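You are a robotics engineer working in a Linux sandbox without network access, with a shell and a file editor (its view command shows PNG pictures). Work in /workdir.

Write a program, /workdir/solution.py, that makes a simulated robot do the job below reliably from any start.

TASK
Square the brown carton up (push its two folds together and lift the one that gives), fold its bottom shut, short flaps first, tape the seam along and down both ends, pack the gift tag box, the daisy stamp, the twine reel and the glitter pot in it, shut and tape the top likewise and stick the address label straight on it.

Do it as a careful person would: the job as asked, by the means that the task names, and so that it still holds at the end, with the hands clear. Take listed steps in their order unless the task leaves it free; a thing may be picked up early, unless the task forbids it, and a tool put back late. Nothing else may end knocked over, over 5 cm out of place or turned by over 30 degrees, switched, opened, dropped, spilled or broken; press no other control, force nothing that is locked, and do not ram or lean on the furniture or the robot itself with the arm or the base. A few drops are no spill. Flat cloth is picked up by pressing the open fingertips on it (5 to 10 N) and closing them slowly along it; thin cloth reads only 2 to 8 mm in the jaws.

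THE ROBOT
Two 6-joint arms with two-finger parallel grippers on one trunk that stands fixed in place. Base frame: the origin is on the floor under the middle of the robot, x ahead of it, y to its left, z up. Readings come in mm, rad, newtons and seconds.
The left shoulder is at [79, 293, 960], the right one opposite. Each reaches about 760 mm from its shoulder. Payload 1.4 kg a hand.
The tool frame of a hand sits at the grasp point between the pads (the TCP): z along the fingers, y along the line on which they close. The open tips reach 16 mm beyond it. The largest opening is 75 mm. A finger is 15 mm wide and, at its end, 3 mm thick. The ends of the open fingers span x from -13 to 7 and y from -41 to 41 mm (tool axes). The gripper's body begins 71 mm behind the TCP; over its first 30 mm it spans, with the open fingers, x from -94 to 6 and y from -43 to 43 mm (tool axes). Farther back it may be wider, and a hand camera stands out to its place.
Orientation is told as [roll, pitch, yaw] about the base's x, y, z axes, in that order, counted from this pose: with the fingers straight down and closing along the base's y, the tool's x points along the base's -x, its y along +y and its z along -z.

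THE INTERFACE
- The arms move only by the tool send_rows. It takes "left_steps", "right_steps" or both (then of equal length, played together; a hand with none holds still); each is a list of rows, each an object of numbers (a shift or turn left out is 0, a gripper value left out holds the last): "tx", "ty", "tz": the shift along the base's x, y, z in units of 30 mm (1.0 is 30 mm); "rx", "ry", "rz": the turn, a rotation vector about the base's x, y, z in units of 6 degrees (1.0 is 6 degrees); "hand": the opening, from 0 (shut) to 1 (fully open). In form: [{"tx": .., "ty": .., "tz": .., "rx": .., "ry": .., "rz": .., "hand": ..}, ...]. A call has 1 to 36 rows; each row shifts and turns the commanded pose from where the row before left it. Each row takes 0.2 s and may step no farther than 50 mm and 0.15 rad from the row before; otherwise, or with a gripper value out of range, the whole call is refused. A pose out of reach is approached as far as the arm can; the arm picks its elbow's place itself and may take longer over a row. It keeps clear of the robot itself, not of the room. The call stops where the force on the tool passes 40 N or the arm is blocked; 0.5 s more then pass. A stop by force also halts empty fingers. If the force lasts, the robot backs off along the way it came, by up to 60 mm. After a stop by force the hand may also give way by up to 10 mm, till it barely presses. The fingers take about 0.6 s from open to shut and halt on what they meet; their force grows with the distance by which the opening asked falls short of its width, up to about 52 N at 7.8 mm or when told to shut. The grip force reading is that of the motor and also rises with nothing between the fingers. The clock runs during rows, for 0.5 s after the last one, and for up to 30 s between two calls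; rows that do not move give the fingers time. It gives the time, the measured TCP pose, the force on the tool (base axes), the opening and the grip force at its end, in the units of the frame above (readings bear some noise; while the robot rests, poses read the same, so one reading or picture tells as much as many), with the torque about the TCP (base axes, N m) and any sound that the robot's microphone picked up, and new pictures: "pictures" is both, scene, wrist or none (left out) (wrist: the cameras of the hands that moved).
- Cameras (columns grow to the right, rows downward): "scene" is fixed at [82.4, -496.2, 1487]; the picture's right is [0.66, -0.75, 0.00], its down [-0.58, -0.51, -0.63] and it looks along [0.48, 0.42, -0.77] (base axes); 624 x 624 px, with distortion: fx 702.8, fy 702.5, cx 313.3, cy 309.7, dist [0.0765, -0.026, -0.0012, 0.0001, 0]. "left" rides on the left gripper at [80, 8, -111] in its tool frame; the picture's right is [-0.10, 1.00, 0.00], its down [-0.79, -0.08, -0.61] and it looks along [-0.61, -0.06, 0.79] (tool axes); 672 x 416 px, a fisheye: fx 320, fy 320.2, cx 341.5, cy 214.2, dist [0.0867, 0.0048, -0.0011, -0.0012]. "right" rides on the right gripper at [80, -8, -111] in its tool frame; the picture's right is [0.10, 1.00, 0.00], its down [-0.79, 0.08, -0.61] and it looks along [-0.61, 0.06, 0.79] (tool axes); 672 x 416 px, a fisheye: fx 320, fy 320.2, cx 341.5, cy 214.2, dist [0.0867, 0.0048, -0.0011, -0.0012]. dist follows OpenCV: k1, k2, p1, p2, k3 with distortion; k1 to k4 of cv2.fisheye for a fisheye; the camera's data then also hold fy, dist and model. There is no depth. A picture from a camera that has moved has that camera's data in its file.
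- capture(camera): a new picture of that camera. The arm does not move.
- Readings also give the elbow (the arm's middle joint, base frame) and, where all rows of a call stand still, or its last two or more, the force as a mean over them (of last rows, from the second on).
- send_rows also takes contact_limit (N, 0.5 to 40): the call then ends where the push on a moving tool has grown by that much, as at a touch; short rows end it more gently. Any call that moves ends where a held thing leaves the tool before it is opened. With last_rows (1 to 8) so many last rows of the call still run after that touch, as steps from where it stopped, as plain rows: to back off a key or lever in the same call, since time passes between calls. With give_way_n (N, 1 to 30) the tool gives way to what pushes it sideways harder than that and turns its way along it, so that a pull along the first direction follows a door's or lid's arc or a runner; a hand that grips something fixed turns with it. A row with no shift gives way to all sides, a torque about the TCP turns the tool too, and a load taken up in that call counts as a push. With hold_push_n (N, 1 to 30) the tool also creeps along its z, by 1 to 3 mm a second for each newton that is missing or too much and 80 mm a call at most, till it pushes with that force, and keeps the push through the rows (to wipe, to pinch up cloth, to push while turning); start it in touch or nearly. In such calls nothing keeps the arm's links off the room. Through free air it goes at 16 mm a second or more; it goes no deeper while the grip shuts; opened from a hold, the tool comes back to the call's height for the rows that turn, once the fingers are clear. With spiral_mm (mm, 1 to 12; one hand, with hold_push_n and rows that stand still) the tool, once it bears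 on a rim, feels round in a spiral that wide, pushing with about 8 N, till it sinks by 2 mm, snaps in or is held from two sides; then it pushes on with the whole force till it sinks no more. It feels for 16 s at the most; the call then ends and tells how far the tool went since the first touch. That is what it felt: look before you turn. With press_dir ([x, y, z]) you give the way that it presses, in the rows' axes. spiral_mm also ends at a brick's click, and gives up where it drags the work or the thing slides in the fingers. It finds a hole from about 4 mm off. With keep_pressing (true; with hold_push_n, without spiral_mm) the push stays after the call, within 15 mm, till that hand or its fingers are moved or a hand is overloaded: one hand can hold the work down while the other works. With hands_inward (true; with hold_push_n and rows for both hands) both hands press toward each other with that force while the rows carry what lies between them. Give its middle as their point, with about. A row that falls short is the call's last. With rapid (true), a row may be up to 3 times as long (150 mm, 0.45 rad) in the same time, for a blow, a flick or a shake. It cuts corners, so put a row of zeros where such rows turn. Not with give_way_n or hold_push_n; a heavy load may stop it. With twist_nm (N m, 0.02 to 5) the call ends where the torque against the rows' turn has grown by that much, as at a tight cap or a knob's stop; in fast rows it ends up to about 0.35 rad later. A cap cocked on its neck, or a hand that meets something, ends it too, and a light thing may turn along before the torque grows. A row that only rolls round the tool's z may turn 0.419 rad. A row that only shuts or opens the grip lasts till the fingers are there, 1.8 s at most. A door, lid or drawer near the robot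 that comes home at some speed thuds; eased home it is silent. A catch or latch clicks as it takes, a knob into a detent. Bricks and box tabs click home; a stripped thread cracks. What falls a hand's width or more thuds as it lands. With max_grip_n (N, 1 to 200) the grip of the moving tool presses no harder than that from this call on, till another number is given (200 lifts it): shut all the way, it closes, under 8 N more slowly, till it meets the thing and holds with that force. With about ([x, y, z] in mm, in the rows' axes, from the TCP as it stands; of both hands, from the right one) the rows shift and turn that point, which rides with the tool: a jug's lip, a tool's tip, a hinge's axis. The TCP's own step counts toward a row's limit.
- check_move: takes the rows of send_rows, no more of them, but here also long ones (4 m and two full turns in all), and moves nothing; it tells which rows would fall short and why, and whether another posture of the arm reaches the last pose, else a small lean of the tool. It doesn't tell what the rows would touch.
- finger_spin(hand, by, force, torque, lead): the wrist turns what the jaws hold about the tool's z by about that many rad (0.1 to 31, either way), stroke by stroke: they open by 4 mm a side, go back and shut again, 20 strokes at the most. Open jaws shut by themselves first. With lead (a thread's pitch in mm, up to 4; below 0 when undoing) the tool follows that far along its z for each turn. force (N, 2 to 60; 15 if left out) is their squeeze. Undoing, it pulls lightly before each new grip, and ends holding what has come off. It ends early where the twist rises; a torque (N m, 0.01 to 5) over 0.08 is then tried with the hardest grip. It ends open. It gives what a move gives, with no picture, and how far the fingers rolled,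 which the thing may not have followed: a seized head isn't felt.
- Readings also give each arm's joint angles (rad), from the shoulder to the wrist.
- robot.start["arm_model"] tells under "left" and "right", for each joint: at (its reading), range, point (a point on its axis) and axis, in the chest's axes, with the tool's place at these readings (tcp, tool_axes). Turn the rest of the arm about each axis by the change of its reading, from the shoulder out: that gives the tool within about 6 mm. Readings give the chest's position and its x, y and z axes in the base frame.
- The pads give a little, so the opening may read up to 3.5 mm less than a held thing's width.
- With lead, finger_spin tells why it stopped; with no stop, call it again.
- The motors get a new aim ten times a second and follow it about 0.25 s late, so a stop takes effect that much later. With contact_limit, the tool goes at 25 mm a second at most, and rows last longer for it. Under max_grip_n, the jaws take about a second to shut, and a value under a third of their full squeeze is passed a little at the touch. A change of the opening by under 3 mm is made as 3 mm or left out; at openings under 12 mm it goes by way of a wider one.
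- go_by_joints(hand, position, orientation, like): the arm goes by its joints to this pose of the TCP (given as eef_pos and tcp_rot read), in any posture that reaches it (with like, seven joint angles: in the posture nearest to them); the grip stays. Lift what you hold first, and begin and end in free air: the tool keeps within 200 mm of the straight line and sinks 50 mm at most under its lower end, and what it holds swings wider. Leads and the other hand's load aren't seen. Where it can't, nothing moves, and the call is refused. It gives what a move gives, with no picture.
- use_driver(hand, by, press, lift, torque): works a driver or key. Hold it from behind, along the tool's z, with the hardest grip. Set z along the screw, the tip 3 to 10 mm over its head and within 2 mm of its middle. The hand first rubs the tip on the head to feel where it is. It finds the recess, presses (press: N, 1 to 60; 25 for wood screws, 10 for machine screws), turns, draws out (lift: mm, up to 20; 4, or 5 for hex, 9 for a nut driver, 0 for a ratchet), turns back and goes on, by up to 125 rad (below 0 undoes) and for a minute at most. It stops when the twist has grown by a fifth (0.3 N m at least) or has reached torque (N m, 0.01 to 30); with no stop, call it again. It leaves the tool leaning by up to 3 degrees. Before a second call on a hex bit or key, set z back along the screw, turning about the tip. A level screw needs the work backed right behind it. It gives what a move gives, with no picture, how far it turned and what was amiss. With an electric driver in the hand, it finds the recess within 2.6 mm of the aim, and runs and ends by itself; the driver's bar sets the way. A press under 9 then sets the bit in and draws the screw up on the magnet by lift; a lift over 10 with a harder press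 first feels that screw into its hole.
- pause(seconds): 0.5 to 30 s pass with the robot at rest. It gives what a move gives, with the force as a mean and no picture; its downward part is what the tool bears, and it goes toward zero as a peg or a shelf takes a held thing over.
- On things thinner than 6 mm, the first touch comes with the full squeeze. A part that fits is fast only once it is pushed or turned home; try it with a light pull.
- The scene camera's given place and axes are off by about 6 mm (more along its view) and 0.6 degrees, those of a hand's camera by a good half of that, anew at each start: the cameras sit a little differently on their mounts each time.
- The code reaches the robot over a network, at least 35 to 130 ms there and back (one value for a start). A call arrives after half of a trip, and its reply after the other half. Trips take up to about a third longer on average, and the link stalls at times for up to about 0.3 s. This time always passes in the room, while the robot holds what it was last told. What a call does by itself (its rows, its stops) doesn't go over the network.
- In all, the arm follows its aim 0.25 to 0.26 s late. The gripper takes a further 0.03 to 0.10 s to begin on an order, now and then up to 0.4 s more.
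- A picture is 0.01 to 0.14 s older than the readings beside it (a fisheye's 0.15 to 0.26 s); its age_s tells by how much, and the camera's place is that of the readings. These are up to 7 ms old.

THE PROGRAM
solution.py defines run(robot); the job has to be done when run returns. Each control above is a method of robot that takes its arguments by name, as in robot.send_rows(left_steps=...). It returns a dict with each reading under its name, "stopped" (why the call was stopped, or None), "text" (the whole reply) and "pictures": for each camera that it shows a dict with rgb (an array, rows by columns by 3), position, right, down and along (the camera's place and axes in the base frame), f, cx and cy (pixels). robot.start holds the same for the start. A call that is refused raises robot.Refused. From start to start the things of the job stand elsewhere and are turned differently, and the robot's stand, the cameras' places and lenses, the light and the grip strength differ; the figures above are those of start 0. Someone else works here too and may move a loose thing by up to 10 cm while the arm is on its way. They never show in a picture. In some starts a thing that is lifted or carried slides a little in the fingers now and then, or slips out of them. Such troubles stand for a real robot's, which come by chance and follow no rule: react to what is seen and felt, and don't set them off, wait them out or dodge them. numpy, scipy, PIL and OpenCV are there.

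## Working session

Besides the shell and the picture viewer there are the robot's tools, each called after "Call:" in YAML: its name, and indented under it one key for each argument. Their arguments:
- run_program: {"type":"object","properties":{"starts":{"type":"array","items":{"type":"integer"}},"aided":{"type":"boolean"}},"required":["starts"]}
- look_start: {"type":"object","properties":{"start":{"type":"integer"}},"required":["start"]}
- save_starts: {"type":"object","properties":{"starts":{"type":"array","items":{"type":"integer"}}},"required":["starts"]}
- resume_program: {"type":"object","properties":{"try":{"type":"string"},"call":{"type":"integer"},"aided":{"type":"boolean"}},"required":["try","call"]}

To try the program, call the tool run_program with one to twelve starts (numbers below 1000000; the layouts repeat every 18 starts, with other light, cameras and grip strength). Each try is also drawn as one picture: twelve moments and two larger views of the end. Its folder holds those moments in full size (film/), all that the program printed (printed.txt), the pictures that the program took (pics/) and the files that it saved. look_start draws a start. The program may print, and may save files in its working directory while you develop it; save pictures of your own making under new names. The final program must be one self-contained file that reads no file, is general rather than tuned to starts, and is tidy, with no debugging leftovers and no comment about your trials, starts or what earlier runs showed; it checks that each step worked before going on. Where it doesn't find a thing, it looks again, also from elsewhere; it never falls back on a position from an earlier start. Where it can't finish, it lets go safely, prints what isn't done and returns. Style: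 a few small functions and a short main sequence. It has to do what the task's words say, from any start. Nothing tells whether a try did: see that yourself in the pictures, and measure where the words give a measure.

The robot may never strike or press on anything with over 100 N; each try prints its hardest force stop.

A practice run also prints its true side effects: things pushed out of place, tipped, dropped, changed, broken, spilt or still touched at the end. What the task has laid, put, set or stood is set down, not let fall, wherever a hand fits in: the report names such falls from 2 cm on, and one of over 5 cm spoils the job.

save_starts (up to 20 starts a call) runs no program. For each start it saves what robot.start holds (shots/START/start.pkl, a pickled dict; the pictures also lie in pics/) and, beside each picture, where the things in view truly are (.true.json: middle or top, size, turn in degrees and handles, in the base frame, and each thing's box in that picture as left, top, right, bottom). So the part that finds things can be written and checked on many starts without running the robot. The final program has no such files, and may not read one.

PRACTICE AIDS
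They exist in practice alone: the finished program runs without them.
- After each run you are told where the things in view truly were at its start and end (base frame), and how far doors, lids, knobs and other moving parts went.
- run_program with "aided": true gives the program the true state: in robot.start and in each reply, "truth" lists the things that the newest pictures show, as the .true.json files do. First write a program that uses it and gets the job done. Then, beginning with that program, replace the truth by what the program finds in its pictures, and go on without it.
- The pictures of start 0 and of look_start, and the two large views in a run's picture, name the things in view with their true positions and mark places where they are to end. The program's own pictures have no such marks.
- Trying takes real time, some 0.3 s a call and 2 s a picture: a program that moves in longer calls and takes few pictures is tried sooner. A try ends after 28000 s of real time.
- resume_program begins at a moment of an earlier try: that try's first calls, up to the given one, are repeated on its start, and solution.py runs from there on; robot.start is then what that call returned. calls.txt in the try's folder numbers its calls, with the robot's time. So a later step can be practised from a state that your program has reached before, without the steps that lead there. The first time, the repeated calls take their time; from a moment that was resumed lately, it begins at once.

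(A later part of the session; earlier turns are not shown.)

```bash
cd /workdir; ls -R runs/003_start16; cut -c1-900 runs/003_start16/printed.txt | head -90; cat runs/003_start16/calls.txt; grep -o '{"name": "blue tape gun[^}]*}' runs/003_start16/printed.txt
```

```text
runs/003_start16:
calls.txt
film
film.png
pics
printed.txt
solution.py

runs/003_start16/film:
00_0s.png
01_5s.png
02_5s.png
03_10s.png
04_18s.png
05_18s.png
06_19s.png
07_19s.png
08_20s.png
09_23s.png
10_23s.png
11_25s.png

runs/003_start16/pics:
000_left.json
000_left.png
000_right.json
000_right.png
000_scene.json
000_scene.png
019_right.json
019_right.png
019_scene.json
019_scene.png
021_right.json
021_right.png
021_scene.json
021_scene.png
022_right.json
022_right.png
022_scene.json
022_scene.png
023_right.json
023_right.png
023_scene.json
023_scene.png
024_left.json
024_left.png
['stopped', 'text', 't', 'left_eef_pos', 'left_tcp_rot', 'left_wrist_force', 'left_torque', 'left_gripper_width', 'left_grasp_force', 'left_joint angles', 'left_elbow', 'right_eef_pos', 'right_tcp_rot', 'right_wrist_force', 'right_torque', 'right_gripper_width', 'right_grasp_force', 'right_joint angles', 'right_elbow', 'chest position', 'chest axes', 'truth', 'pictures', 'arm_model']
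[{"name": "brown carton", "centre": [425.0, -140.0, 742.0], "size": [210.0, 101.0, 4.0], "yaw": -90.0, "tilt": 0, "foot_top_z": [740.0, 743.0]}, {"name": "gift tag box", "centre": [422.0, 160.0, 758.0], "size": [70.0, 45.0, 28.0], "yaw": -90.0, "tilt": 0, "foot_top_z": [744.0, 772.0]}, {"name": "brown carton inside", "top": [380.0, -140.0, 818.0], "size": [198.0, 138.0], "yaw": -90.0}, {"name": "daisy stamp", "centre": [338.0, 83.0, 756.0], "size": [50.0, 36.0, 25.0], "yaw": -90.0, "tilt": 0, "foot_top_z": [744.0, 769.0]}, {"name": "twine reel", "centre": [338.0, 167.0, 761.0], "size": [44.0, 
t: 1.0
left_eef_pos: [353.5, 176.5, 956.7]
left_tcp_rot: [-0.009, -0.003, -0.002]
left_wrist_force: [0.0, 0.5, -0.8]
left_mean force: [0.46, 0.15, 0.12]
left_torque: [0.05, 0.03, -0.02]
left_gripper_width: 75.1
left_grasp_force: 0.0
left_joint angles: [0.347, 0.332, 0.0, 1.529, 1.274, 1.564, 0.346]
left_elbow: [159.1, 264.1, 1210.0]
right_eef_pos: [308.9, -117.3, 956.6]
right_tcp_rot: [-0.003, 0.019, 0.005]
right_wrist_force: [-0.2, -0.7, 0.7]
right_mean force: [-0.05, 0.2, 0.02]
right_torque: [0.01, 0.0, 0.02]
right_gripper_width: 75.1
right_grasp_force: 0.1
right_joint angles: [0.555, 0.298, 0.0, 1.576, 1.285, 1.564, 0.55]
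right_elbow: [143.0, -248.2, 1211.9]
right joints allow a turn about the tool's z of: [1.396, -2.793]
chest position: [0.0, -0.0, 960.1]
chest axes: [[1.0, 0.0, 0.0], [0.0, 1.0, 0.0], [0.0, 0.0, 1.0]]
dict_keys(['stopped', 'text', 't', 'left_eef_pos', 'left_tcp_rot', 'left_wrist_force', 'left_mean force', 'left_torque', 'left_gripper_width', 'left_grasp_force', 'left_joint angles', 'left_elbow', 'right_eef_pos', 'right_tcp_rot', 'right_wrist_force', 'right_mean force', 'right_torque', 'right_gripper_width', 'right_grasp_force', 'right_joint angles', 'right_elbow', "right joints allow a turn about the tool's z of", 'chest position', 'chest axes', 'truth', 'pictures'])
2.1 [308.9, -117.3, 956.6] [-0.003, 0.019, 0.005] [0.5, 0.3, 0.2] None
3.1 [308.9, -117.3, 956.7] [-0.003, 0.019, 0.005] [-0.5, 0.9, 0.8] None
4.2 [308.9, -117.3, 956.7] [-0.003, 0.019, 0.005] [-1.0, 1.1, 0.3] None
5.0 [311.1, -116.7, 957.1] [-0.001, 0.016, 0.004] [-3.5, -1.4, -1.2] None
5.9 [316.8, -116.4, 956.5] [0.0, 0.014, 0.004] [-3.4, -0.8, -1.6] None
6.7 [321.6, -116.0, 956.8] [0.0, 0.014, 0.002] [-2.7, -1.0, -1.3] None
7.6 [326.5, -116.0, 957.0] [0.0, 0.014, 0.002] [-5.4, -2.3, -2.2] None
8.4 [327.9, -115.3, 956.5] [0.003, 0.007, 0.002] [-0.6, 1.0, 1.3] None
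9.3 [327.7, -115.4, 952.5] [0.003, 0.007, 0.002] [-0.2, 0.5, 1.6] None
10.2 [327.3, -115.6, 947.5] [0.003, 0.009, 0.002] [-0.1, 0.4, 1.5] None
11.1 [327.7, -115.3, 940.9] [0.002, 0.011, 0.002] [0.0, 1.2, 1.6] None
11.9 [326.5, -116.8, 941.7] [-0.003, 0.017, 0.002] [-3.4, -0.5, -1.1] None
12.8 [327.5, -116.2, 946.7] [-0.001, 0.016, 0.002] [-3.4, -1.8, -1.7] None
13.7 [327.3, -116.8, 950.9] [-0.004, 0.019, 0.004] [-3.9, -2.3, -2.4] None
14.6 [327.4, -116.7, 955.0] [-0.004, 0.019, 0.004] [-2.2, -0.7, -2.0] None
t: 18.0
left_eef_pos: [353.4, 176.4, 956.7]
left_tcp_rot: [-0.009, -0.003, -0.002]
left_wrist_force: [-0.4, 0.7, 0.0]
left_torque: [0.02, 0.02, 0.0]
left_gripper_width: 75.1
left_grasp_force: 0.1
left_joint angles: [0.347, 0.332, 0.0, 1.529, 1.274, 1.564, 0.346]
left_elbow: [159.1, 264.1, 1210.0]
right_eef_pos: [431.3, -467.2, 904.6]
right_tcp_rot: [0.0, 0.009, 0.002]
right_wrist_force: [-8.1, 4.3, -1.9]
right_torque: [0.0, -0.07, -0.03]
right_gripper_width: 75.1
right_grasp_force: 0.0
right_joint angles: [-0.38, 0.738, 0.0, 1.117, 1.293, 1.574, -0.384]
right_elbow: [243.1, -373.9, 1154.9]
right joints allow a turn about the tool's z of: [2.443, -1.571]
chest position: [0.0, -0.0, 960.1]
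chest axes: [[1.0, 0.0, 0.0], [0.0, 1.0, 0.0], [0.0, 0.0, 1.0]]
{'stopped': None, 'text': 'right hand would fall short: row 1, 2, 3, 4 (row 1: joint 4 at its end (1 is at the shoulder); short by 52.0 mm and 0.0 rad; no clear posture reaches the last pose from here)', 'right hand would fall short': 'row 1, 2, 3, 4 (row 1: joint 4 at its end (1 is at the shoulder); short by 52.0 mm and 0.0 rad; no clear posture reaches the last pose from here)', 'truth': [{'name': 'brown carton', 'centre': [425.0, -140.0, 742.0], 'size': [210.0, 101.0, 4.0], 'yaw': -90.0, 'tilt': 0, 'foot_top_z': [740.0, 743.0]}, {'name': 'gift tag box', 'centre': [422.0, 160.0, 758.0], 'size': [70.0, 45.0, 28.0], 'yaw': -90.0, 'tilt': 0, 'foot_top_z': [744.0, 772.0]}, {'name': 'brown carton inside', 'top': [380.0, -140.0, 818.0], 'size': [198.0, 138.0], 'yaw': -90.0}, {'name': 'daisy stamp', 'centre': [338.0, 83.0, 756.0], 'size': [50.0, 36.0, 25.0], 'yaw': -90.0, 'tilt': 0, 'foot_top
19.5 [429.4, -471.5, 905.6] [0.004, 0.147, 0.005] [-2.7, 1.3, -0.4] None
20.3 [434.2, -470.4, 900.8] [0.003, 0.149, 0.007] [-6.8, 1.5, -2.1] None
22.6 [434.0, -469.1, 893.2] [0.009, 0.155, 1.046] [7.8, -1.5, 0.3] None
[{"name": "brown carton", "centre": [425.0, -140.0, 742.0], "size": [210.0, 101.0, 4.0], "yaw": -90.0, "tilt": 0, "foot_top_z": [740.0, 743.0]}, {"name": "gift tag box", "centre": [422.0, 160.0, 758.0], "size": [70.0, 45.0, 28.0], "yaw": -90.0, "tilt": 0, "foot_top_z": [744.0, 772.0]}, {"name": "brown carton inside", "top": [380.0, -140.0, 818.0], "size": [198.0, 138.0], "yaw": -90.0}, {"name": "daisy stamp", "centre": [338.0, 83.0, 756.0], "size": [50.0, 36.0, 25.0], "yaw": -90.0, "tilt": 0, "foot_top_z": [744.0, 769.0]}, {"name": "twine reel", "centre": [338.0, 167.0, 761.0], "size": [44.0, 44.0, 34.0], "yaw":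 -90.0, "tilt": 0, "foot_top_z": [744.0, 778.0]}, {"name": "glitter pot", "centre": [422.0, 75.0, 761.0], "size": [40.0, 40.0, 34.0], "yaw": -90.0, "tilt": 0, "foot_top_z": [744.0, 778.0]}, {"name": "address label", "centre": [579.0, 105.0, 815.0], "size": [76.0, 114.0, 0.0], "yaw
dict_keys(['stopped', 'text', 'taken', 'truth', 'pictures']) taken
t: 24.5
left_eef_pos: [353.4, 176.4, 956.7]
left_tcp_rot: [-0.009, -0.003, -0.002]
left_wrist_force: [-0.1, 0.4, 0.9]
left_mean force: [-0.06, 0.13, 0.08]
left_torque: [0.01, 0.04, -0.01]
left_gripper_width: 75.1
left_grasp_force: 0.1
left_joint angles: [0.349, 0.332, 0.0, 1.529, 1.274, 1.564, 0.346]
left_elbow: [159.1, 264.1, 1210.0]
right_eef_pos: [433.8, -469.0, 893.0]
right_tcp_rot: [0.01, 0.155, 1.046]
right_wrist_force: [4.1, -1.1, 1.0]
right_mean force: [4.78, -1.62, 0.23]
right_torque: [0.06, 0.01, -0.04]
right_gripper_width: 75.1
right_grasp_force: 0.0
right_joint angles: [-0.262, 0.653, 0.0, 1.34, 1.201, 1.719, -1.302]
right_elbow: [234.0, -347.0, 1170.1]
chest position: [0.0, -0.0, 960.1]
chest axes: [[1.0, 0.0, 0.0], [0.0, 1.0, 0.0], [0.0, 0.0, 1.0]]
1 1.0 s send_rows
2 2.1 s send_rows
3 3.1 s send_rows
4 4.2 s send_rows
5 5.0 s send_rows
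6 5.9 s send_rows
7 6.7 s send_rows
8 7.6 s send_rows
9 8.4 s send_rows
10 9.3 s send_rows
11 10.2 s send_rows
12 11.1 s send_rows
13 11.9 s send_rows
14 12.8 s send_rows
15 13.7 s send_rows
16 14.6 s send_rows
17 18.0 s send_rows
18 18.2 s check_move
19 19.5 s send_rows
20 20.3 s send_rows
21 22.6 s send_rows
22 22.8 s capture
23 24.5 s pause
{"name": "blue tape gun", "centre": [455.0, -525.0, 769.0], "size": [307.0, 125.0, 58.0], "yaw": 0.0, "tilt": 0, "foot_top_z": [740.0, 798.0], "handles": [[362.0, -542.0, 769.0]]}
```

View /workdir/runs/003_start16/film.png

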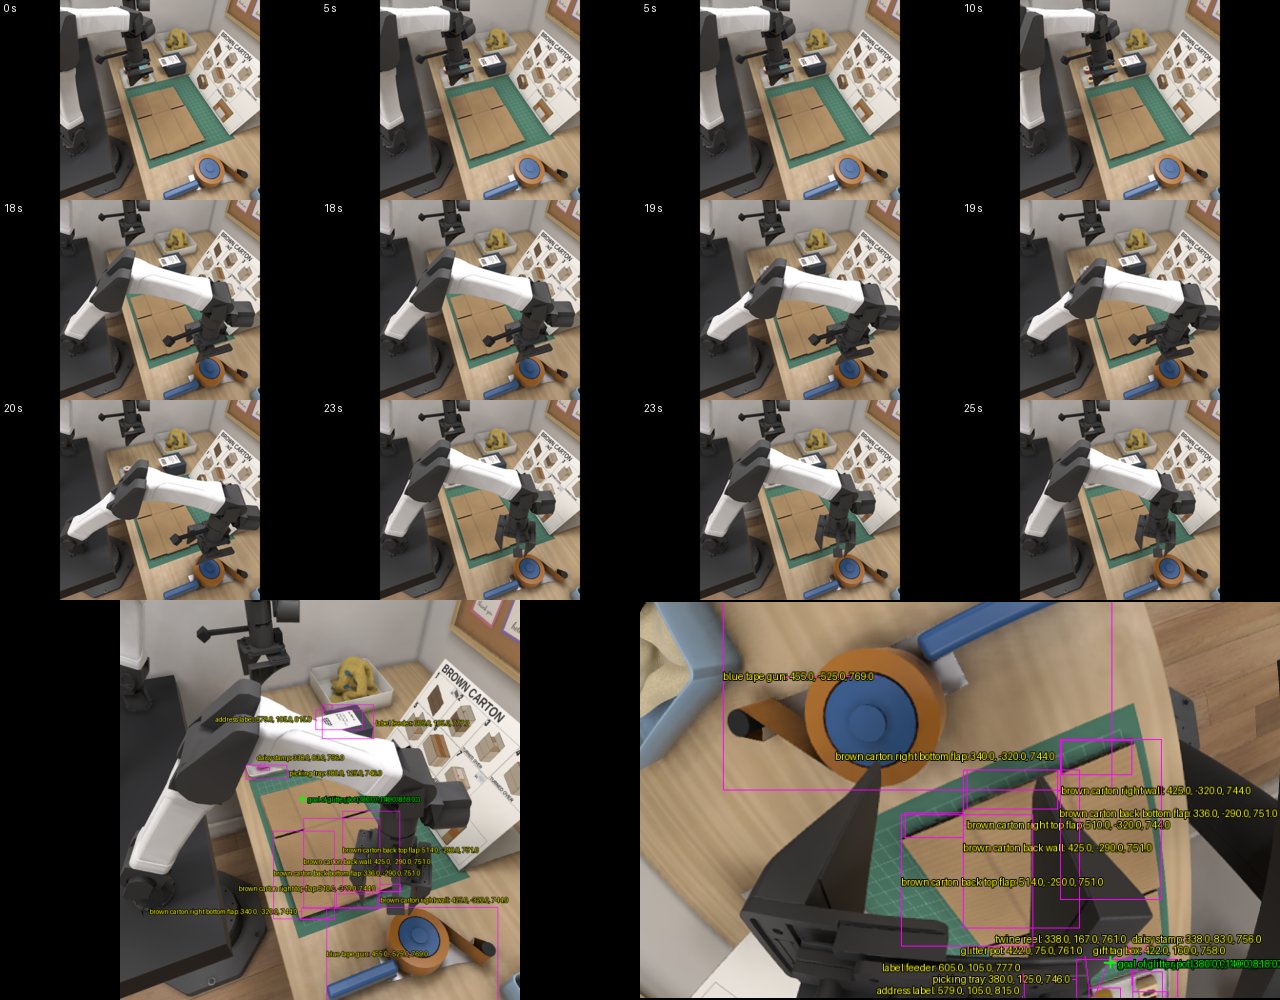

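```bash
cd /workdir; python3 -c "
import cv2,numpy as np
a=cv2.imread('runs/003_start16/pics/019_right.png');b=cv2.imread('runs/003_start16/pics/023_right.png')
cv2.imwrite('v/a.png',cv2.resize(np.vstack([a,b]),None,fx=1.8,fy=1.8,interpolation=cv2.INTER_CUBIC))
"; cat runs/003_start16/pics/019_right.json
```

```text
{"position": [351.7, -475.2, 1015.6], "right": [-0.1011, 0.9948, 0.0007], "down": [0.7918, 0.0801, 0.6054], "along": [0.6023, 0.0617, -0.7959], "f": 320.0, "cx": 341.5, "cy": 214.2, "fy": 320.2, "dist": [0.0867, 0.0048, -0.0011, -0.0012], "model": "fisheye", "age_s": 0.217}
```

View /workdir/v/a.png

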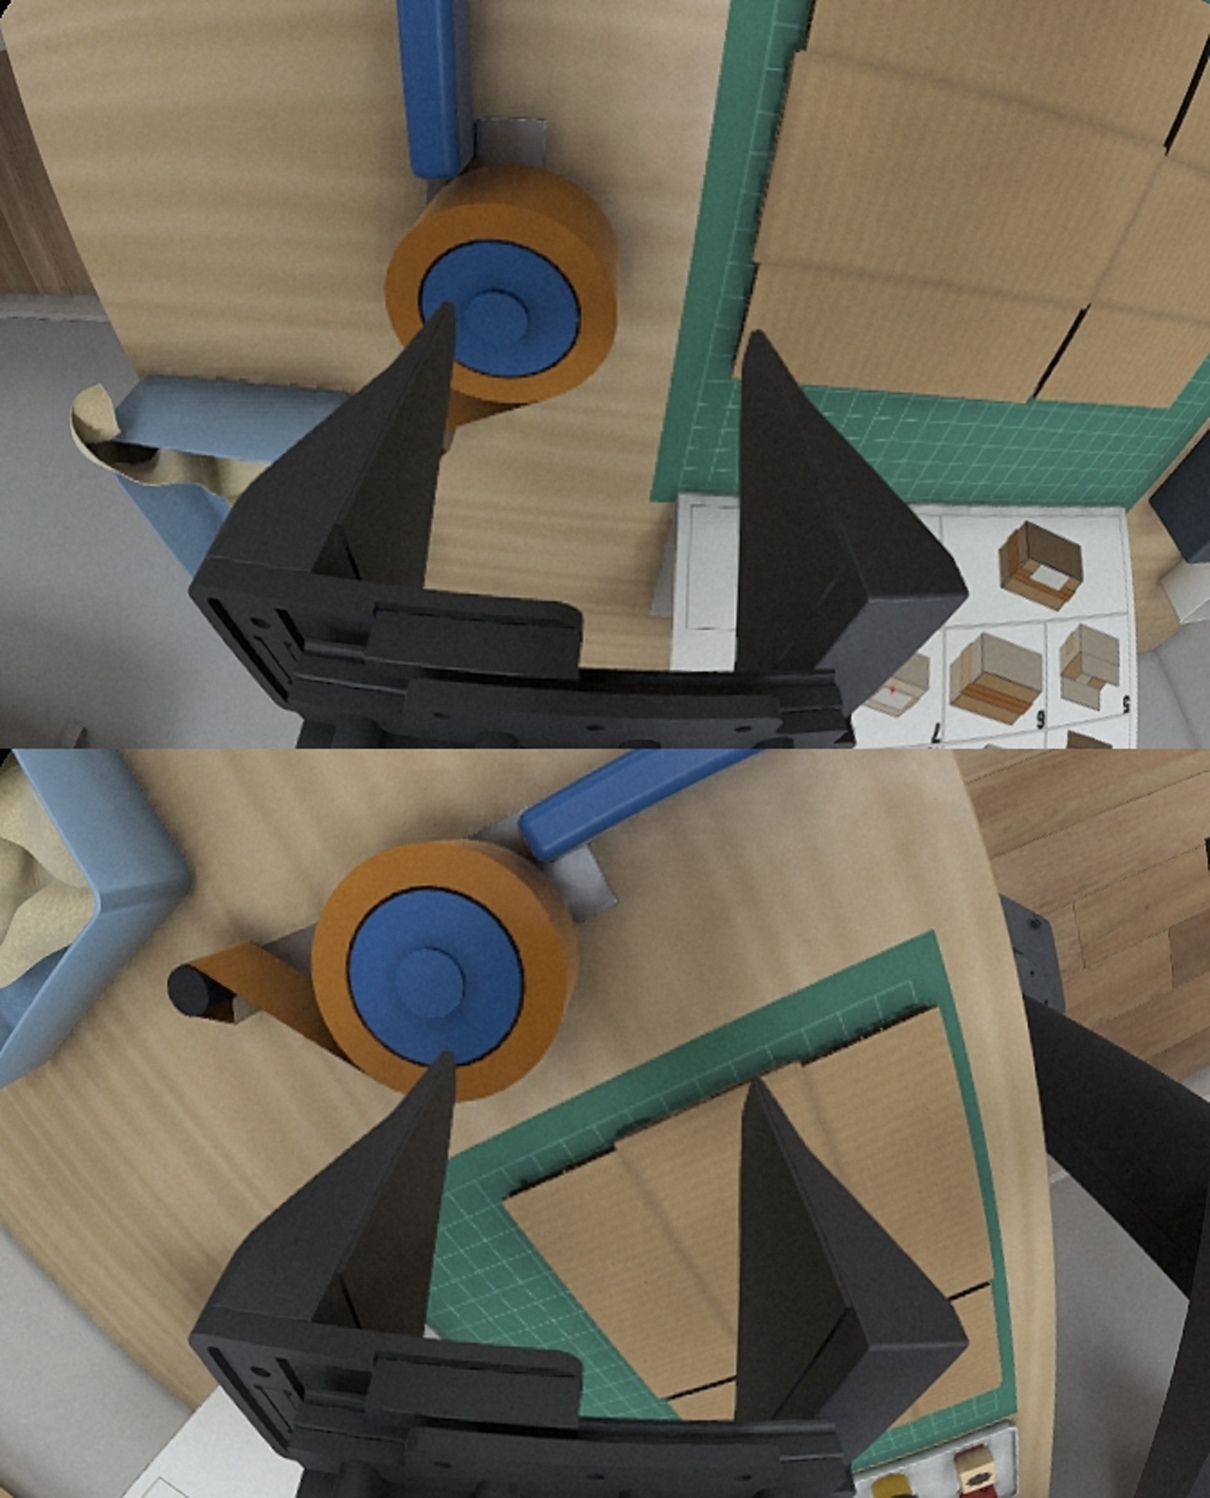

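```bash
mkdir -p /workdir/src /workdir/dev; cd /workdir; cat > src/a_geom.py <<'E'
import cv2
import numpy as np
from scipy.optimize import least_squares
from scipy.spatial.transform import Rotation

TABLE = 740.0
X, Y, Z = np.eye(3)
DOWN = np.diag([-1.0, 1.0, -1.0])


class Trouble(Exception):
    """A step could not be done."""


# ---------------------------------------------------------------- geometry

def vec(*values):
    return np.array(values, float)


def unit(v):
    return v / np.linalg.norm(v, axis=-1, keepdims=True)


def turn(axis, degrees):
    return Rotation.from_rotvec(np.radians(degrees) * np.asarray(axis, float)).as_matrix()


def rotvec(R):
    return Rotation.from_matrix(R).as_rotvec()


def pose(p=(0, 0, 0), R=np.eye(3)):
    T = np.eye(4)
    T[:3, :3], T[:3, 3] = R, p
    return T


def inv(T):
    return pose(-T[:3, :3].T @ T[:3, 3], T[:3, :3].T)


def apply(T, points):
    return np.asarray(points, float) @ T[:3, :3].T + T[:3, 3]


def nudge(six):
    """The small motion given by a shift (mm) and a rotation vector (rad)."""
    return pose(six[:3], Rotation.from_rotvec(six[3:6]).as_matrix())


def flat_pose(x, y, degrees, z=TABLE):
    return pose((x, y, z), turn(Z, degrees))


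def heading(T):
    return np.degrees(np.arctan2(T[1, 0], T[0, 0]))


def wrap(degrees, period=360):
    return (degrees + period / 2) % period - period / 2


class View:
    """A picture with the lens and the place of its camera."""

    def __init__(self, picture, T=None):
        self.rgb = picture["rgb"]
        self.focal = vec(picture["f"], picture["fy"])
        self.centre = vec(picture["cx"], picture["cy"])
        self.dist = np.array(picture["dist"], float)
        self.fisheye = picture["model"] == "fisheye"
        axes = np.column_stack([picture[k] for k in ("right", "down", "along")])
        self.told = pose(picture["position"], Rotation.from_matrix(axes).as_matrix())
        self.T = self.told if T is None else T

    def project(self, points, T=None):
        """Pixels of points; those behind the camera land far outside the picture."""
        p = apply(inv(self.T if T is None else T), points)
        x, y, z = p[..., 0], p[..., 1], p[..., 2]
        k = self.dist
        if self.fisheye:
            r = np.hypot(x, y) + 1e-9
            a = np.arctan2(r, z)
            s = a * (1 + k[0] * a**2 + k[1] * a**4 + k[2] * a**6 + k[3] * a**8) / r
            u, v, seen = x * s, y * s, a < 1.35
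        else:
            x, y = x / np.maximum(z, 1), y / np.maximum(z, 1)
            r2 = x * x + y * y
            s = 1 + k[0] * r2 + k[1] * r2**2 + k[4] * r2**3
            u = x * s + 2 * k[2] * x * y + k[3] * (r2 + 2 * x * x)
            v = y * s + k[2] * (r2 + 2 * y * y) + 2 * k[3] * x * y
            seen = r2 < 1.2
        return np.where(seen[..., None], np.stack([u, v], -1) * self.focal + self.centre, -9999.0)

    def rays(self, pixels):
        K = vec(self.focal[0], 0, self.centre[0], 0, self.focal[1], self.centre[1], 0, 0, 1).reshape(3, 3)
        undistort = cv2.fisheye.undistortPoints if self.fisheye else cv2.undistortPoints
        xy = undistort(np.asarray(pixels, float).reshape(-1, 1, 2), K, self.dist).reshape(-1, 2)
        return unit(np.column_stack([xy, np.ones(len(xy))])) @ self.T[:3, :3].T

    def at_height(self, pixels, z):
        d = self.rays(pixels)
        return self.T[:3, 3] + d * ((z - self.T[2, 3]) / d[:, 2:])

    def sample(self, image, points, T=None):
        px = self.project(points, T).astype(np.float32)
        px = px.reshape(px.shape[0], -1, 2)
        out = cv2.remap(image, px[..., 0], px[..., 1], cv2.INTER_LINEAR)
        return out.reshape(np.shape(points)[:-1] + image.shape[2:])

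    def rectify(self, image, plane, xs, ys):
        """The image as it falls on the x-y plane of a frame: rows follow ys, columns xs."""
        gx, gy = np.meshgrid(xs, ys)
        return self.sample(image, apply(plane, np.stack([gx, gy, 0 * gx], -1)))
E
cat > dev/common.py <<'E'
import sys,glob,pickle,json,os
sys.path.insert(0,'/workdir')
def load(*parts):
    g={}
    for f in sorted(glob.glob('/workdir/src/*.py')):
        if not parts or os.path.basename(f)[0] in parts:
            exec(compile(open(f).read(),f,'exec'),g)
    return g
import numpy as np,cv2
def start(s): return pickle.load(open(f'/workdir/shots/{s}/start.pkl','rb'))
def truth(s):
    seen={}
    for c in ['scene','left','right']:
        for t in json.load(open(f'/workdir/shots/{s}/pics/000_{c}.true.json'))['things']: seen[t['name']]=t
    return seen
def pic(path):
    d=json.load(open(path[:-4]+'.json')); d['rgb']=cv2.imread(path)[...,::-1].copy(); return d
def save(name,im,f=1):
    if im.ndim==2: im=np.dstack([im]*3)
    if f!=1: im=cv2.resize(im,None,fx=f,fy=f,interpolation=cv2.INTER_CUBIC if f>1 else cv2.INTER_AREA)
    cv2.imwrite('/workdir/v/'+name+'.png',np.clip(im,0,255).astype(np.uint8)[...,::-1])
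def grid(ims,cols):
    h=max(i.shape[0] for i in ims);w=max(i.shape[1] for i in ims)
    ims=[np.pad(i if i.ndim==3 else np.dstack([i]*3),((0,h-i.shape[0]),(0,w-i.shape[1]),(0,0))) for i in ims]
    while len(ims)%cols: ims.append(ims[0]*0)
    return np.vstack([np.hstack(ims[i:i+cols]) for i in range(0,len(ims),cols)])
np.set_printoptions(precision=2,suppress=True,linewidth=160)
E
cat > dev/t1.py <<'E'
from common import *
globals().update(load('a'))
ims=[]
for s in (16,5):
    v=View(start(s)['pictures']['scene'])
    if s==16: P=pose((0,0,740),np.array([[0,-1,0],[-1,0,0],[0,0,-1.]]).T); xs=np.arange(-300,650,1.);ys=np.arange(-800,-200,1.)
    else: P=pose((0,0,740),turn(Z,38)@np.array([[0,-1,0],[-1,0,0],[0,0,-1.]]).T); xs=np.arange(-400,550,1.);ys=np.arange(-900,-300,1.)
    im=v.rectify(v.rgb,P,xs,ys)
    for i,x in enumerate(xs):
        if x%100==0: cv2.putText(im,str(int(-x)),(i,12),0,.4,(255,0,0));im[:20,i]=255
    for i,x in enumerate(ys):
        if x%100==0: cv2.putText(im,str(int(-x)),(0,i),0,.4,(255,0,0));im[i,:20]=255
    ims.append(im)
save('a',np.vstack(ims),1.3)
E
cd dev; python3 t1.py
```

```text
(no output)
```

View /workdir/v/a.png

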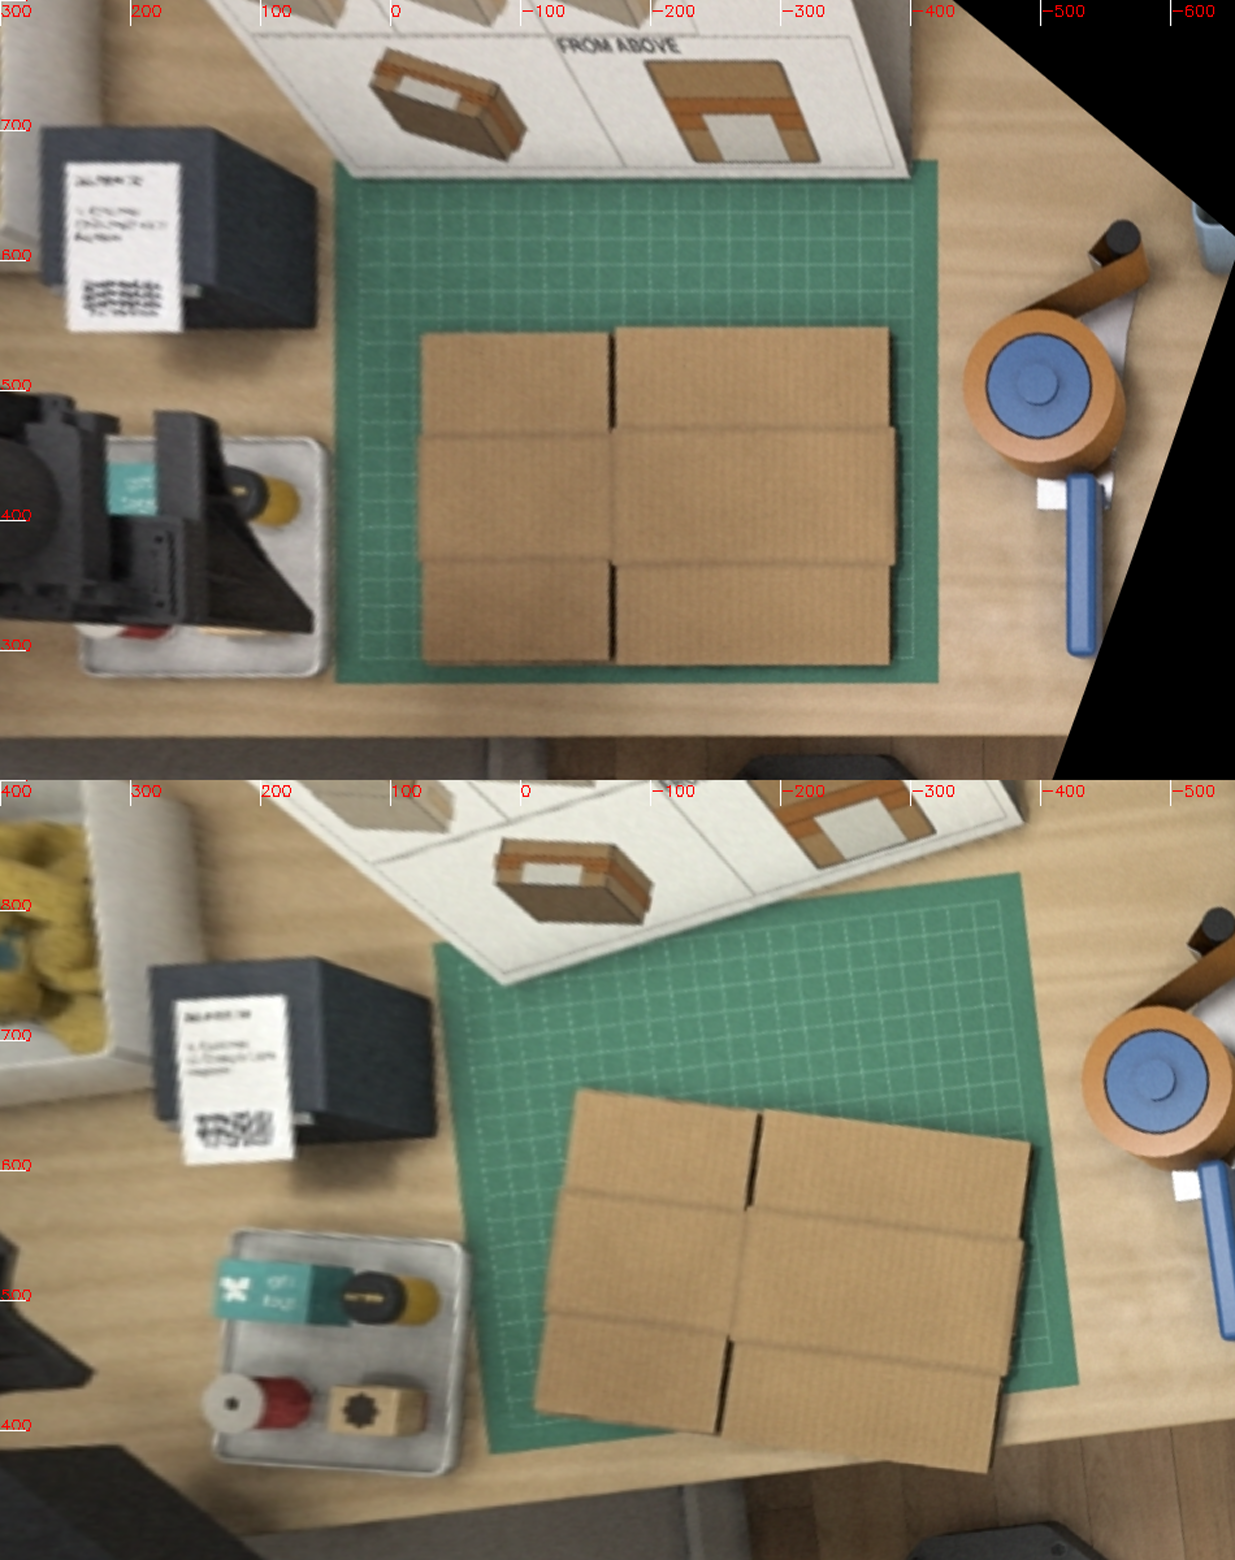

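```bash
cd /workdir; cat > dev/t2.py <<'E'
from common import *
globals().update(load('a'))
for s in (0,5,16):
  for side in ('left','right'):
    m=start(s)['arm_model'][side]
    idx=[0,1,3,4,5,6]
    at=np.array(m['at'])[idx];P=np.array(m['point'])[idx];A=unit(np.array(m['axis'])[idx])
    ref=np.array([0,0,np.pi/2,0,np.pi/2,0])
    T=np.eye(4);out=[]
    for i in range(6):
        out.append((apply(T,P[i]),T[:3,:3]@A[i]))
        R=Rotation.from_rotvec(A[i]*(ref[i]-at[i])).as_matrix()
        T=T@pose(P[i]-R@P[i],R)
    print(s,side)
    for p,a in out: print('  ',p,a)
    Tt=T@pose(m['tcp'],np.array(m['tool_axes']).T)
    print(Tt[:3].round(3).tolist())
E
cd dev; python3 t2.py | head -32
```

```text
0 left
   [ 60.  300.  -40.9] [ 0.  0. -1.]
   [ 79.97 299.97   0.  ] [-0.  1.  0.]
   [ 79.94 299.97 263.98] [-0.  1. -0.]
   [324.92 299.97 324.06] [-0.  1. -0.]
   [398.96 300.07 363.57] [-0. -0.  1.]
   [434.23 300.01 324.1 ] [-1.  0. -0.]
[[0.0, 0.0, 1.0, 565.22], [0.0, 1.0, -0.0, 300.025], [-1.0, 0.0, 0.0, 280.162]]
0 right
   [  60.  -300.   -40.9] [0. 0. 1.]
   [  80. -300.    0.] [-0.  1.  0.]
   [  80.02 -300.01  263.99] [-0.  1.  0.]
   [ 324.97 -299.92  324.06] [-0.  1. -0.]
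   [ 398.99 -299.98  363.58] [ 0.  0. -1.]
   [ 434.28 -299.98  324.06] [1. 0. 0.]
[[0.0, -0.0, 1.0, 565.275], [0.0, 1.0, 0.0, -299.974], [-1.0, 0.0, 0.0, 280.137]]
5 left
   [ 60.  300.  -40.9] [ 0.  0. -1.]
   [ 80.04 299.96  -0.  ] [0. 1. 0.]
   [ 80.06 299.98 264.02] [0. 1. 0.]
   [325.01 299.95 324.03] [ 0.  1. -0.]
   [399.08 299.94 363.5 ] [ 0. -0.  1.]
   [434.32 299.96 324.01] [-1.  0.  0.]
[[-0.0, 0.0, 1.0, 565.38], [-0.0, 1.0, -0.0, 299.964], [-1.0, 0.0, -0.0, 279.997]]
5 right
   [  60.  -300.   -40.9] [0. 0. 1.]
   [  79.99 -299.94    0.  ] [-0.  1.  0.]
   [  79.98 -299.99  263.98] [-0.  1. -0.]
   [ 324.97 -299.99  324.04] [-0.  1.  0.]
   [ 399.  -300.   363.6] [ 0.  0. -1.]
   [ 434.28 -300.    324.04] [ 1.  0. -0.]
[[0.0, -0.0, 1.0, 565.294], [0.0, 1.0, 0.0, -299.973], [-1.0, 0.0, -0.0, 280.066]]
```

```bash
cd /workdir; cat > src/b_arm.py <<'E'


# ---------------------------------------------------------------- arms

LINKS = vec([0, 0, 0], [20, 0, 0], [0, 0, 264], [245, 0, 60], [74, 0, 0], [0, 0, 0])
AXES = vec(Z, Y, Y, Y, Z, X)
FLANGE = pose((166.3, 0, -44), vec([0, 0, 1], [0, 1, 0], [-1, 0, 0]))
LOW = vec(-2.5, -1.536, -1.536, -1.536, -1.536, -2.06)
HIGH = vec(2.5, 2.06, 1.483, 1.536, 1.536, 2.06)


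class Arm:
    """One arm: its kinematics, the errors of its readings and the pose that it was last told."""

    def __init__(self, side):
        self.side = side
        self.sign = 1 if side == "right" else -1
        self.base = vec(60, -300 * self.sign, 960)
        self.aim = None
        self.opening = 1.0

    def read(self, reply):
        def get(name):
            return np.array(reply[f"{self.side}_{name}"], float)

        self.reading = pose(get("eef_pos"), Rotation.from_euler("xyz", get("tcp_rot")).as_matrix() @ DOWN)
        self.force, self.width = get("wrist_force"), float(get("gripper_width"))
        q = get("joint angles")
        self.q = vec(self.sign * q[0], q[1], q[3] - np.pi / 2, q[4], self.sign * (np.pi / 2 - q[5]), self.sign * q[6])
        if self.aim is None:
            self.aim = self.reading

    def frames(self, q):
        T, out = pose(self.base), []
        for link, axis, angle in zip(LINKS, AXES, q):
            T = T @ pose(link, cv2.Rodrigues(axis * angle)[0])
            out.append(T)
        return out + [T @ FLANGE]

    def joints(self, T):
        """Joint angles for a tool pose, and their least distance from a limit (negative: out of reach)."""
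        W = T @ inv(FLANGE)
        p = W[:3, 3] - self.base
        yaw = np.arctan2(p[1], p[0])
        R = cv2.Rodrigues(-yaw * Z)[0] @ W[:3, :3]
        swing = np.arcsin(np.clip(R[1, 0], -1, 1))
        pitch = np.arctan2(-R[2, 0], R[0, 0])
        roll = np.arctan2(-R[1, 2], R[1, 1])
        r, h = np.hypot(p[0], p[1]) - 20 - 74 * np.cos(pitch), p[2] + 74 * np.sin(pitch)
        upper, fore, span = 264.0, np.hypot(245, 60), np.hypot(r, h)
        bend = np.arccos(np.clip((span**2 - upper**2 - fore**2) / (2 * upper * fore), -1, 1))
        shoulder = np.arctan2(r, h) - np.arctan2(fore * np.sin(bend), upper + fore * np.cos(bend))
        elbow = bend - np.arctan2(245, 60)
        q = vec(yaw, shoulder, elbow, pitch - shoulder - elbow, swing, roll)
        return q, min((q - LOW).min(), (HIGH - q).min(), (upper + fore - 6 - span) / 100)
E
cat > src/c_rig.py <<'E'


# ---------------------------------------------------------------- moving

def between(A, B, share):
    R = Rotation.from_rotvec(share * rotvec(B[:3, :3] @ A[:3, :3].T)).as_matrix() @ A[:3, :3]
    return pose(A[:3, 3] + share * (B[:3, 3] - A[:3, 3]), R)


def gap(A, B):
    """Distance (mm) and angle (degrees) from one pose to another."""
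    return np.linalg.norm(B[:3, 3] - A[:3, 3]), np.degrees(np.linalg.norm(rotvec(B[:3, :3] @ A[:3, :3].T)))


def row(A, B, opening):
    step = [*(B[:3, 3] - A[:3, 3]) / 30, *np.degrees(rotvec(B[:3, :3] @ A[:3, :3].T)) / 6, opening]
    return dict(zip(("tx", "ty", "tz", "rx", "ry", "rz", "hand"), map(float, step)))


class Rig:
    """The robot with both arms."""

    def __init__(self, robot):
        self.robot = robot
        self.left, self.right = self.arms = Arm("left"), Arm("right")
        self.take(robot.start)

    def take(self, reply):
        self.reply = reply
        for arm in self.arms:
            arm.read(reply)

    def play(self, tracks, **options):
        """Sends poses, one a row, for one or both arms. Returns why it was stopped, if it was."""
        count = max(len(track) for track in tracks.values())
        for first in range(0, count, 36):
            steps = {}
            for arm, track in tracks.items():
                part = [arm.aim] + [track[min(i, len(track) - 1)] for i in range(first, min(first + 36, count))]
                steps[arm.side + "_steps"] = [row(A, B, arm.opening) for A, B in zip(part, part[1:])]
                arm.aim = part[-1]
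            self.take(self.robot.send_rows(**steps, **options))
            if self.reply["stopped"]:
                for arm in tracks:
                    arm.aim = arm.reading
                return self.reply["stopped"]
        return None

    def raw(self, goals, speed=30, **options):
        far = np.max([gap(arm.aim, T) for arm, T in goals.items()], axis=0)
        n = int(max(far[0] / speed, far[1] / min(speed / 4, 8))) + 1
        return self.play({arm: [between(arm.aim, T, (i + 1) / n) for i in range(n)] for arm, T in goals.items()}, **options)
E
cat > build.sh <<'E'
#!/bin/bash
# usage: build.sh [experiment file]
cd /workdir; cat src/*.py $1 > solution.py; python3 -m py_compile solution.py
E
chmod +x build.sh
cat > dev/t3.py <<'E'
from common import *
globals().update(load('a','b'))
for s in (0,5,16):
  for side in ('left','right'):
    a=Arm(side);a.read(start(s))
    T=a.frames(a.q)[-1]
    print(T[:3,3]-a.reading[:3,3],np.degrees(rotvec(T[:3,:3]@a.reading[:3,:3].T)),(a.joints(a.reading)[0]-a.q)*57.3)
# reach map: max radial distance for tilt
a=Arm('right')
for z in (750,800,850,900,950,1000,1050):
    out=[]
    for tilt in (-20,0,10,20,30,45,60,75,90):
        ok=[x for x in range(100,900,5) if a.joints(pose((x,-300,z),turn(Y,-tilt)@DOWN))[1]>0.05]
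        out.append(f'{tilt}:{min(ok)-60}-{max(ok)-60}' if ok else f'{tilt}:-')
    print(z,*out)
E
cd dev; python3 t3.py
```

```text
[ 0.15  0.2  -0.38] [-0.09 -0.02  0.11] [-0.09  0.03 -0.13  0.14  0.07  0.03]
[ 0.03  0.24 -0.53] [0.01 0.08 0.  ] [ 0.   -0.08 -0.04  0.07 -0.06  0.01]
[ 0.24 -0.36  0.04] [-0.08 -0.02  0.  ] [ 0.03 -0.03  0.04 -0.01  0.08  0.03]
[-0.34 -0.22 -0.17] [0.02 0.03 0.  ] [-0.    0.1  -0.2   0.1  -0.03 -0.  ]
[ 0.21  0.09 -0.23] [ 0.13 -0.09  0.  ] [ 0.05 -0.   -0.03  0.08 -0.15  0.05]
[0.29 0.13 0.34] [ 0.04 -0.13 -0.  ] [-0.01  0.06  0.02  0.05  0.03 -0.01]
750 -20:40-400 0:70-480 10:110-520 20:155-565 30:200-605 45:260-660 60:335-705 75:480-730 90:595-735
800 -20:40-385 0:40-470 10:70-515 20:120-555 30:175-600 45:250-660 60:305-710 75:435-740 90:575-750
850 -20:40-360 0:40-460 10:40-505 20:40-545 30:75-590 45:195-655 60:295-705 75:355-745 90:545-760
900 -20:40-315 0:40-445 10:40-485 20:40-530 30:50-575 45:120-640 60:185-700 75:330-740 90:485-765
950 -20:60-230 0:45-405 10:45-465 20:45-510 30:50-555 45:90-625 60:165-685 75:265-735 90:355-760
1000 -20:- 0:120-330 10:90-425 20:75-480 30:60-525 45:90-600 60:125-670 75:200-720 90:315-755
1050 -20:- 0:- 10:185-330 20:125-440 30:90-490 45:90-570 60:125-645 75:165-705 90:225-745
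```

```bash
cd /workdir; cat > src/d_mat.py <<'E'


# ---------------------------------------------------------------- the cutting mat as a measuring target

MAT = vec(200, 230)
GRID = 20.0


def hsv(rgb):
    """Hue in degrees, saturation and value from 0 to 1."""
    return cv2.split(cv2.cvtColor(cv2.GaussianBlur(rgb, (3, 3), 0).astype(np.float32) / 255, cv2.COLOR_RGB2HSV))


def green(view):
    h, s, v = hsv(view.rgb)
    return ((h > 115) & (h < 178) & (s > 0.17) & (v > 0.08)).astype(np.float32)


def largest(mask):
    count, labels, stats, _ = cv2.connectedComponentsWithStats(mask.astype(np.uint8))
    return labels == 1 + np.argmax(stats[1:, cv2.CC_STAT_AREA]) if count > 1 else np.zeros(mask.shape, bool)


def grid_marks(view, mat, reach):
    """Where the mat's lines show: points on them, their normals, and the pixels at which they were found."""
    nx, ny = np.round(MAT / GRID - 1, 1)
    xs, ys = GRID * np.arange(-nx, nx + 0.1), GRID * np.arange(-ny, ny + 0.1)
    points = [(x, y + GRID / 2, 0) for x in xs for y in ys[:-1]]
    normals = [X] * len(points)
    points += [(x + GRID / 2, y, 0) for x in xs[:-1] for y in ys]
    normals += [Y] * (len(points) - len(normals))
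    points, normals = np.array(points), np.array(normals)
    across = np.arange(-reach - 3, reach + 3.01, 0.5)
    along = np.cross(Z, normals)[:, None, None] * np.linspace(-6, 6, 9)[:, None]
    patch = apply(mat, points[:, None, None] + normals[:, None, None] * across[:, None, None] + along)
    clear = view.sample(green(view), patch).mean((1, 2)) > 0.97
    light = np.log(view.sample(view.rgb.astype(np.float32).sum(2), patch).mean(2) + 1)
    light = cv2.GaussianBlur(light, (0, 0), 1.2, sigmaY=0.01)
    ridge = light[:, 6:-6] - (light[:, :-12] + light[:, 12:]) / 2
    top = np.clip(ridge.argmax(1), 1, ridge.shape[1] - 2)
    a, b, c = (ridge[np.arange(len(top)), top + k] for k in (-1, 0, 1))
    offset = across[6:-6][top] + 0.25 * (a - c) / np.minimum(a - 2 * b + c, -1e-6)
    good = clear & (b > 0.02) & (b >= a) & (b >= c)
    found = view.project(apply(mat, points + normals * offset[:, None]))
    return apply(mat, points[good]), normals[good] @ mat[:3, :3].T, found[good]


def line_errors(view, T, points, normals, pixels):
    """Pixel distances of found marks from the lines on which they belong."""
    at = view.project(points, T)
    tangent = unit(view.project(points + np.cross(Z, normals), T) - at + 1e-9)
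    return (pixels - at)[:, 0] * tangent[:, 1] - (pixels - at)[:, 1] * tangent[:, 0]


def lock_on_grid(view, mat, reaches=(7, 4, 3)):
    """Moves the view's camera till the grid fits. Returns the marks that fit."""
    for reach in reaches:
        marks = grid_marks(view, mat, reach)
        if len(marks[0]) < 25:
            return None

        def errors(six):
            return np.r_[line_errors(view, view.T @ nudge(six), *marks), six[:3] / 40, six[3:] * 10]

        fit = least_squares(errors, np.zeros(6), loss="cauchy", f_scale=reach / 6, x_scale=[1, 1, 1, 0.003, 0.003, 0.003])
        view.T = view.T @ nudge(fit.x)
    good = np.abs(fit.fun[:-6]) < 1.0
    return [part[good] for part in marks] if good.sum() >= 25 and good.mean() > 0.7 else None


def find_mat(view):
    """The mat's pose, with x pointing away from the robot."""
    xs, ys = np.arange(0, 1100, 2.0), np.arange(-700, 800, 2.0)
    seen = view.rectify(green(view), pose((0, 0, TABLE)), xs, ys) > 0.5
    seen = cv2.morphologyEx(seen.astype(np.uint8), cv2.MORPH_OPEN, np.ones((3, 3)))
    seen &= largest(cv2.dilate(seen, np.ones((5, 5))))
    rows, cols = np.nonzero(seen)
    if len(rows) < 3000:
        return None
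    points = np.column_stack([xs[cols], ys[rows]])[::5]
    best = None
    for degrees in np.arange(-70, 70, 0.5):
        local = points @ turn(Z, degrees)[:2, :2]
        low, high = np.percentile(local, [0.2, 99.8], axis=0)
        misfit = np.abs(high - low - 2 * MAT).sum()
        if best is None or misfit < best[0]:
            best = misfit, flat_pose(*turn(Z, degrees)[:2, :2] @ (low + high) / 2, degrees)
    return best[1]
E
cat > dev/t4.py <<'E'
from common import *
globals().update(load('a','b','c','d'))
ims=[]
for s in range(18):
    v=View(start(s)['pictures']['scene'])
    mat=find_mat(v)
    m=lock_on_grid(v,mat)
    d=v.T@inv(v.told)
    e=line_errors(v,v.T,*m) if m else np.zeros(1)
    print(s,mat[:2,3],round(heading(mat),1),len(e),e.std().round(2),'cam shift',v.T[:3,3]-v.told[:3,3],np.degrees(rotvec(d[:3,:3])))
    im=v.rectify(v.rgb,mat,np.arange(-250,250,1.5),np.arange(280,-280,-1.5))
    cv2.rectangle(im,(33,33),(300,340),(255,0,0),1)
    ims.append(im)
save('a',grid(ims,6),0.9)
E
cd dev; python3 t4.py
```

```text
0 [ 539. -151.] 0.0 300 0.06 cam shift [10.26  9.95 -5.7 ] [-0.4   0.26  0.04]
1 [ 428.22 -138.35] -2.0 278 0.07 cam shift [-21.27  28.5   -2.72] [-0.24  0.08 -2.16]
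2 [438.08 -94.25] -1.5 249 0.09 cam shift [-10.81   6.9   -1.74] [ 0.07 -0.06 -1.27]
3 [ 546.  -135.2] 0.0 271 0.1 cam shift [ 4.11 12.44 -2.71] [-0.45  0.04  0.11]
4 [ 658.16 -171.38] -15.0 81 0.53 cam shift [ 9.    7.24 34.01] [-0.98  1.57 -0.11]
5 [589.24 229.28] 43.0 340 0.09 cam shift [-18.26 -16.53  -0.33] [ 0.47 -0.21 -1.8 ]
6 [ 474.6  -144.09] 4.0 159 0.46 cam shift [ 23.82 -14.72 -50.17] [ 2.43 -1.43  2.49]
7 [ 536.94 -205.15] 3.0 293 0.1 cam shift [ 25.67 -32.45   9.43] [0.34 0.1  3.42]
8 [ 469.49 -203.36] 5.5 105 0.55 cam shift [-40.06   5.64  23.17] [-1.39 -0.93 -1.42]
9 [ 481.72 -144.97] -2.0 313 0.08 cam shift [-14.59   4.02  -1.22] [ 0.2   0.2  -1.87]
10 [ 383.84 -154.66] 2.5 312 0.09 cam shift [ 30.52 -15.35  -6.68] [0.29 0.31 2.53]
11 [ 576.2  -155.38] -2.0 296 0.11 cam shift [-24.36   5.61  -3.66] [ 0.08 -0.54 -1.9 ]
12 [ 448.65 -101.58] 0.5 309 0.06 cam shift [ 10.7  -12.07   1.75] [0.25 0.33 0.96]
13 [550.58 184.86] 48.5 246 0.07 cam shift [ 40.51 -10.66   4.8 ] [0.67 0.42 3.28]
14 [589. 240.] 45.0 270 0.06 cam shift [ -1.47   7.36 -11.77] [-0.16  0.17  0.19]
15 [ 579.32 -195.32] 1.0 253 0.06 cam shift [ 7.77 -9.65 -1.04] [-0.2  -0.06  1.27]
16 [ 473.91 -190.  ] 0.0 270 0.08 cam shift [-0.67  6.62 -4.24] [-0.21  0.   -0.1 ]
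17 [ 484.51 -180.03] -1.0 232 0.07 cam shift [-18.49  17.23   3.3 ] [-0.59 -0.16 -1.73]
```

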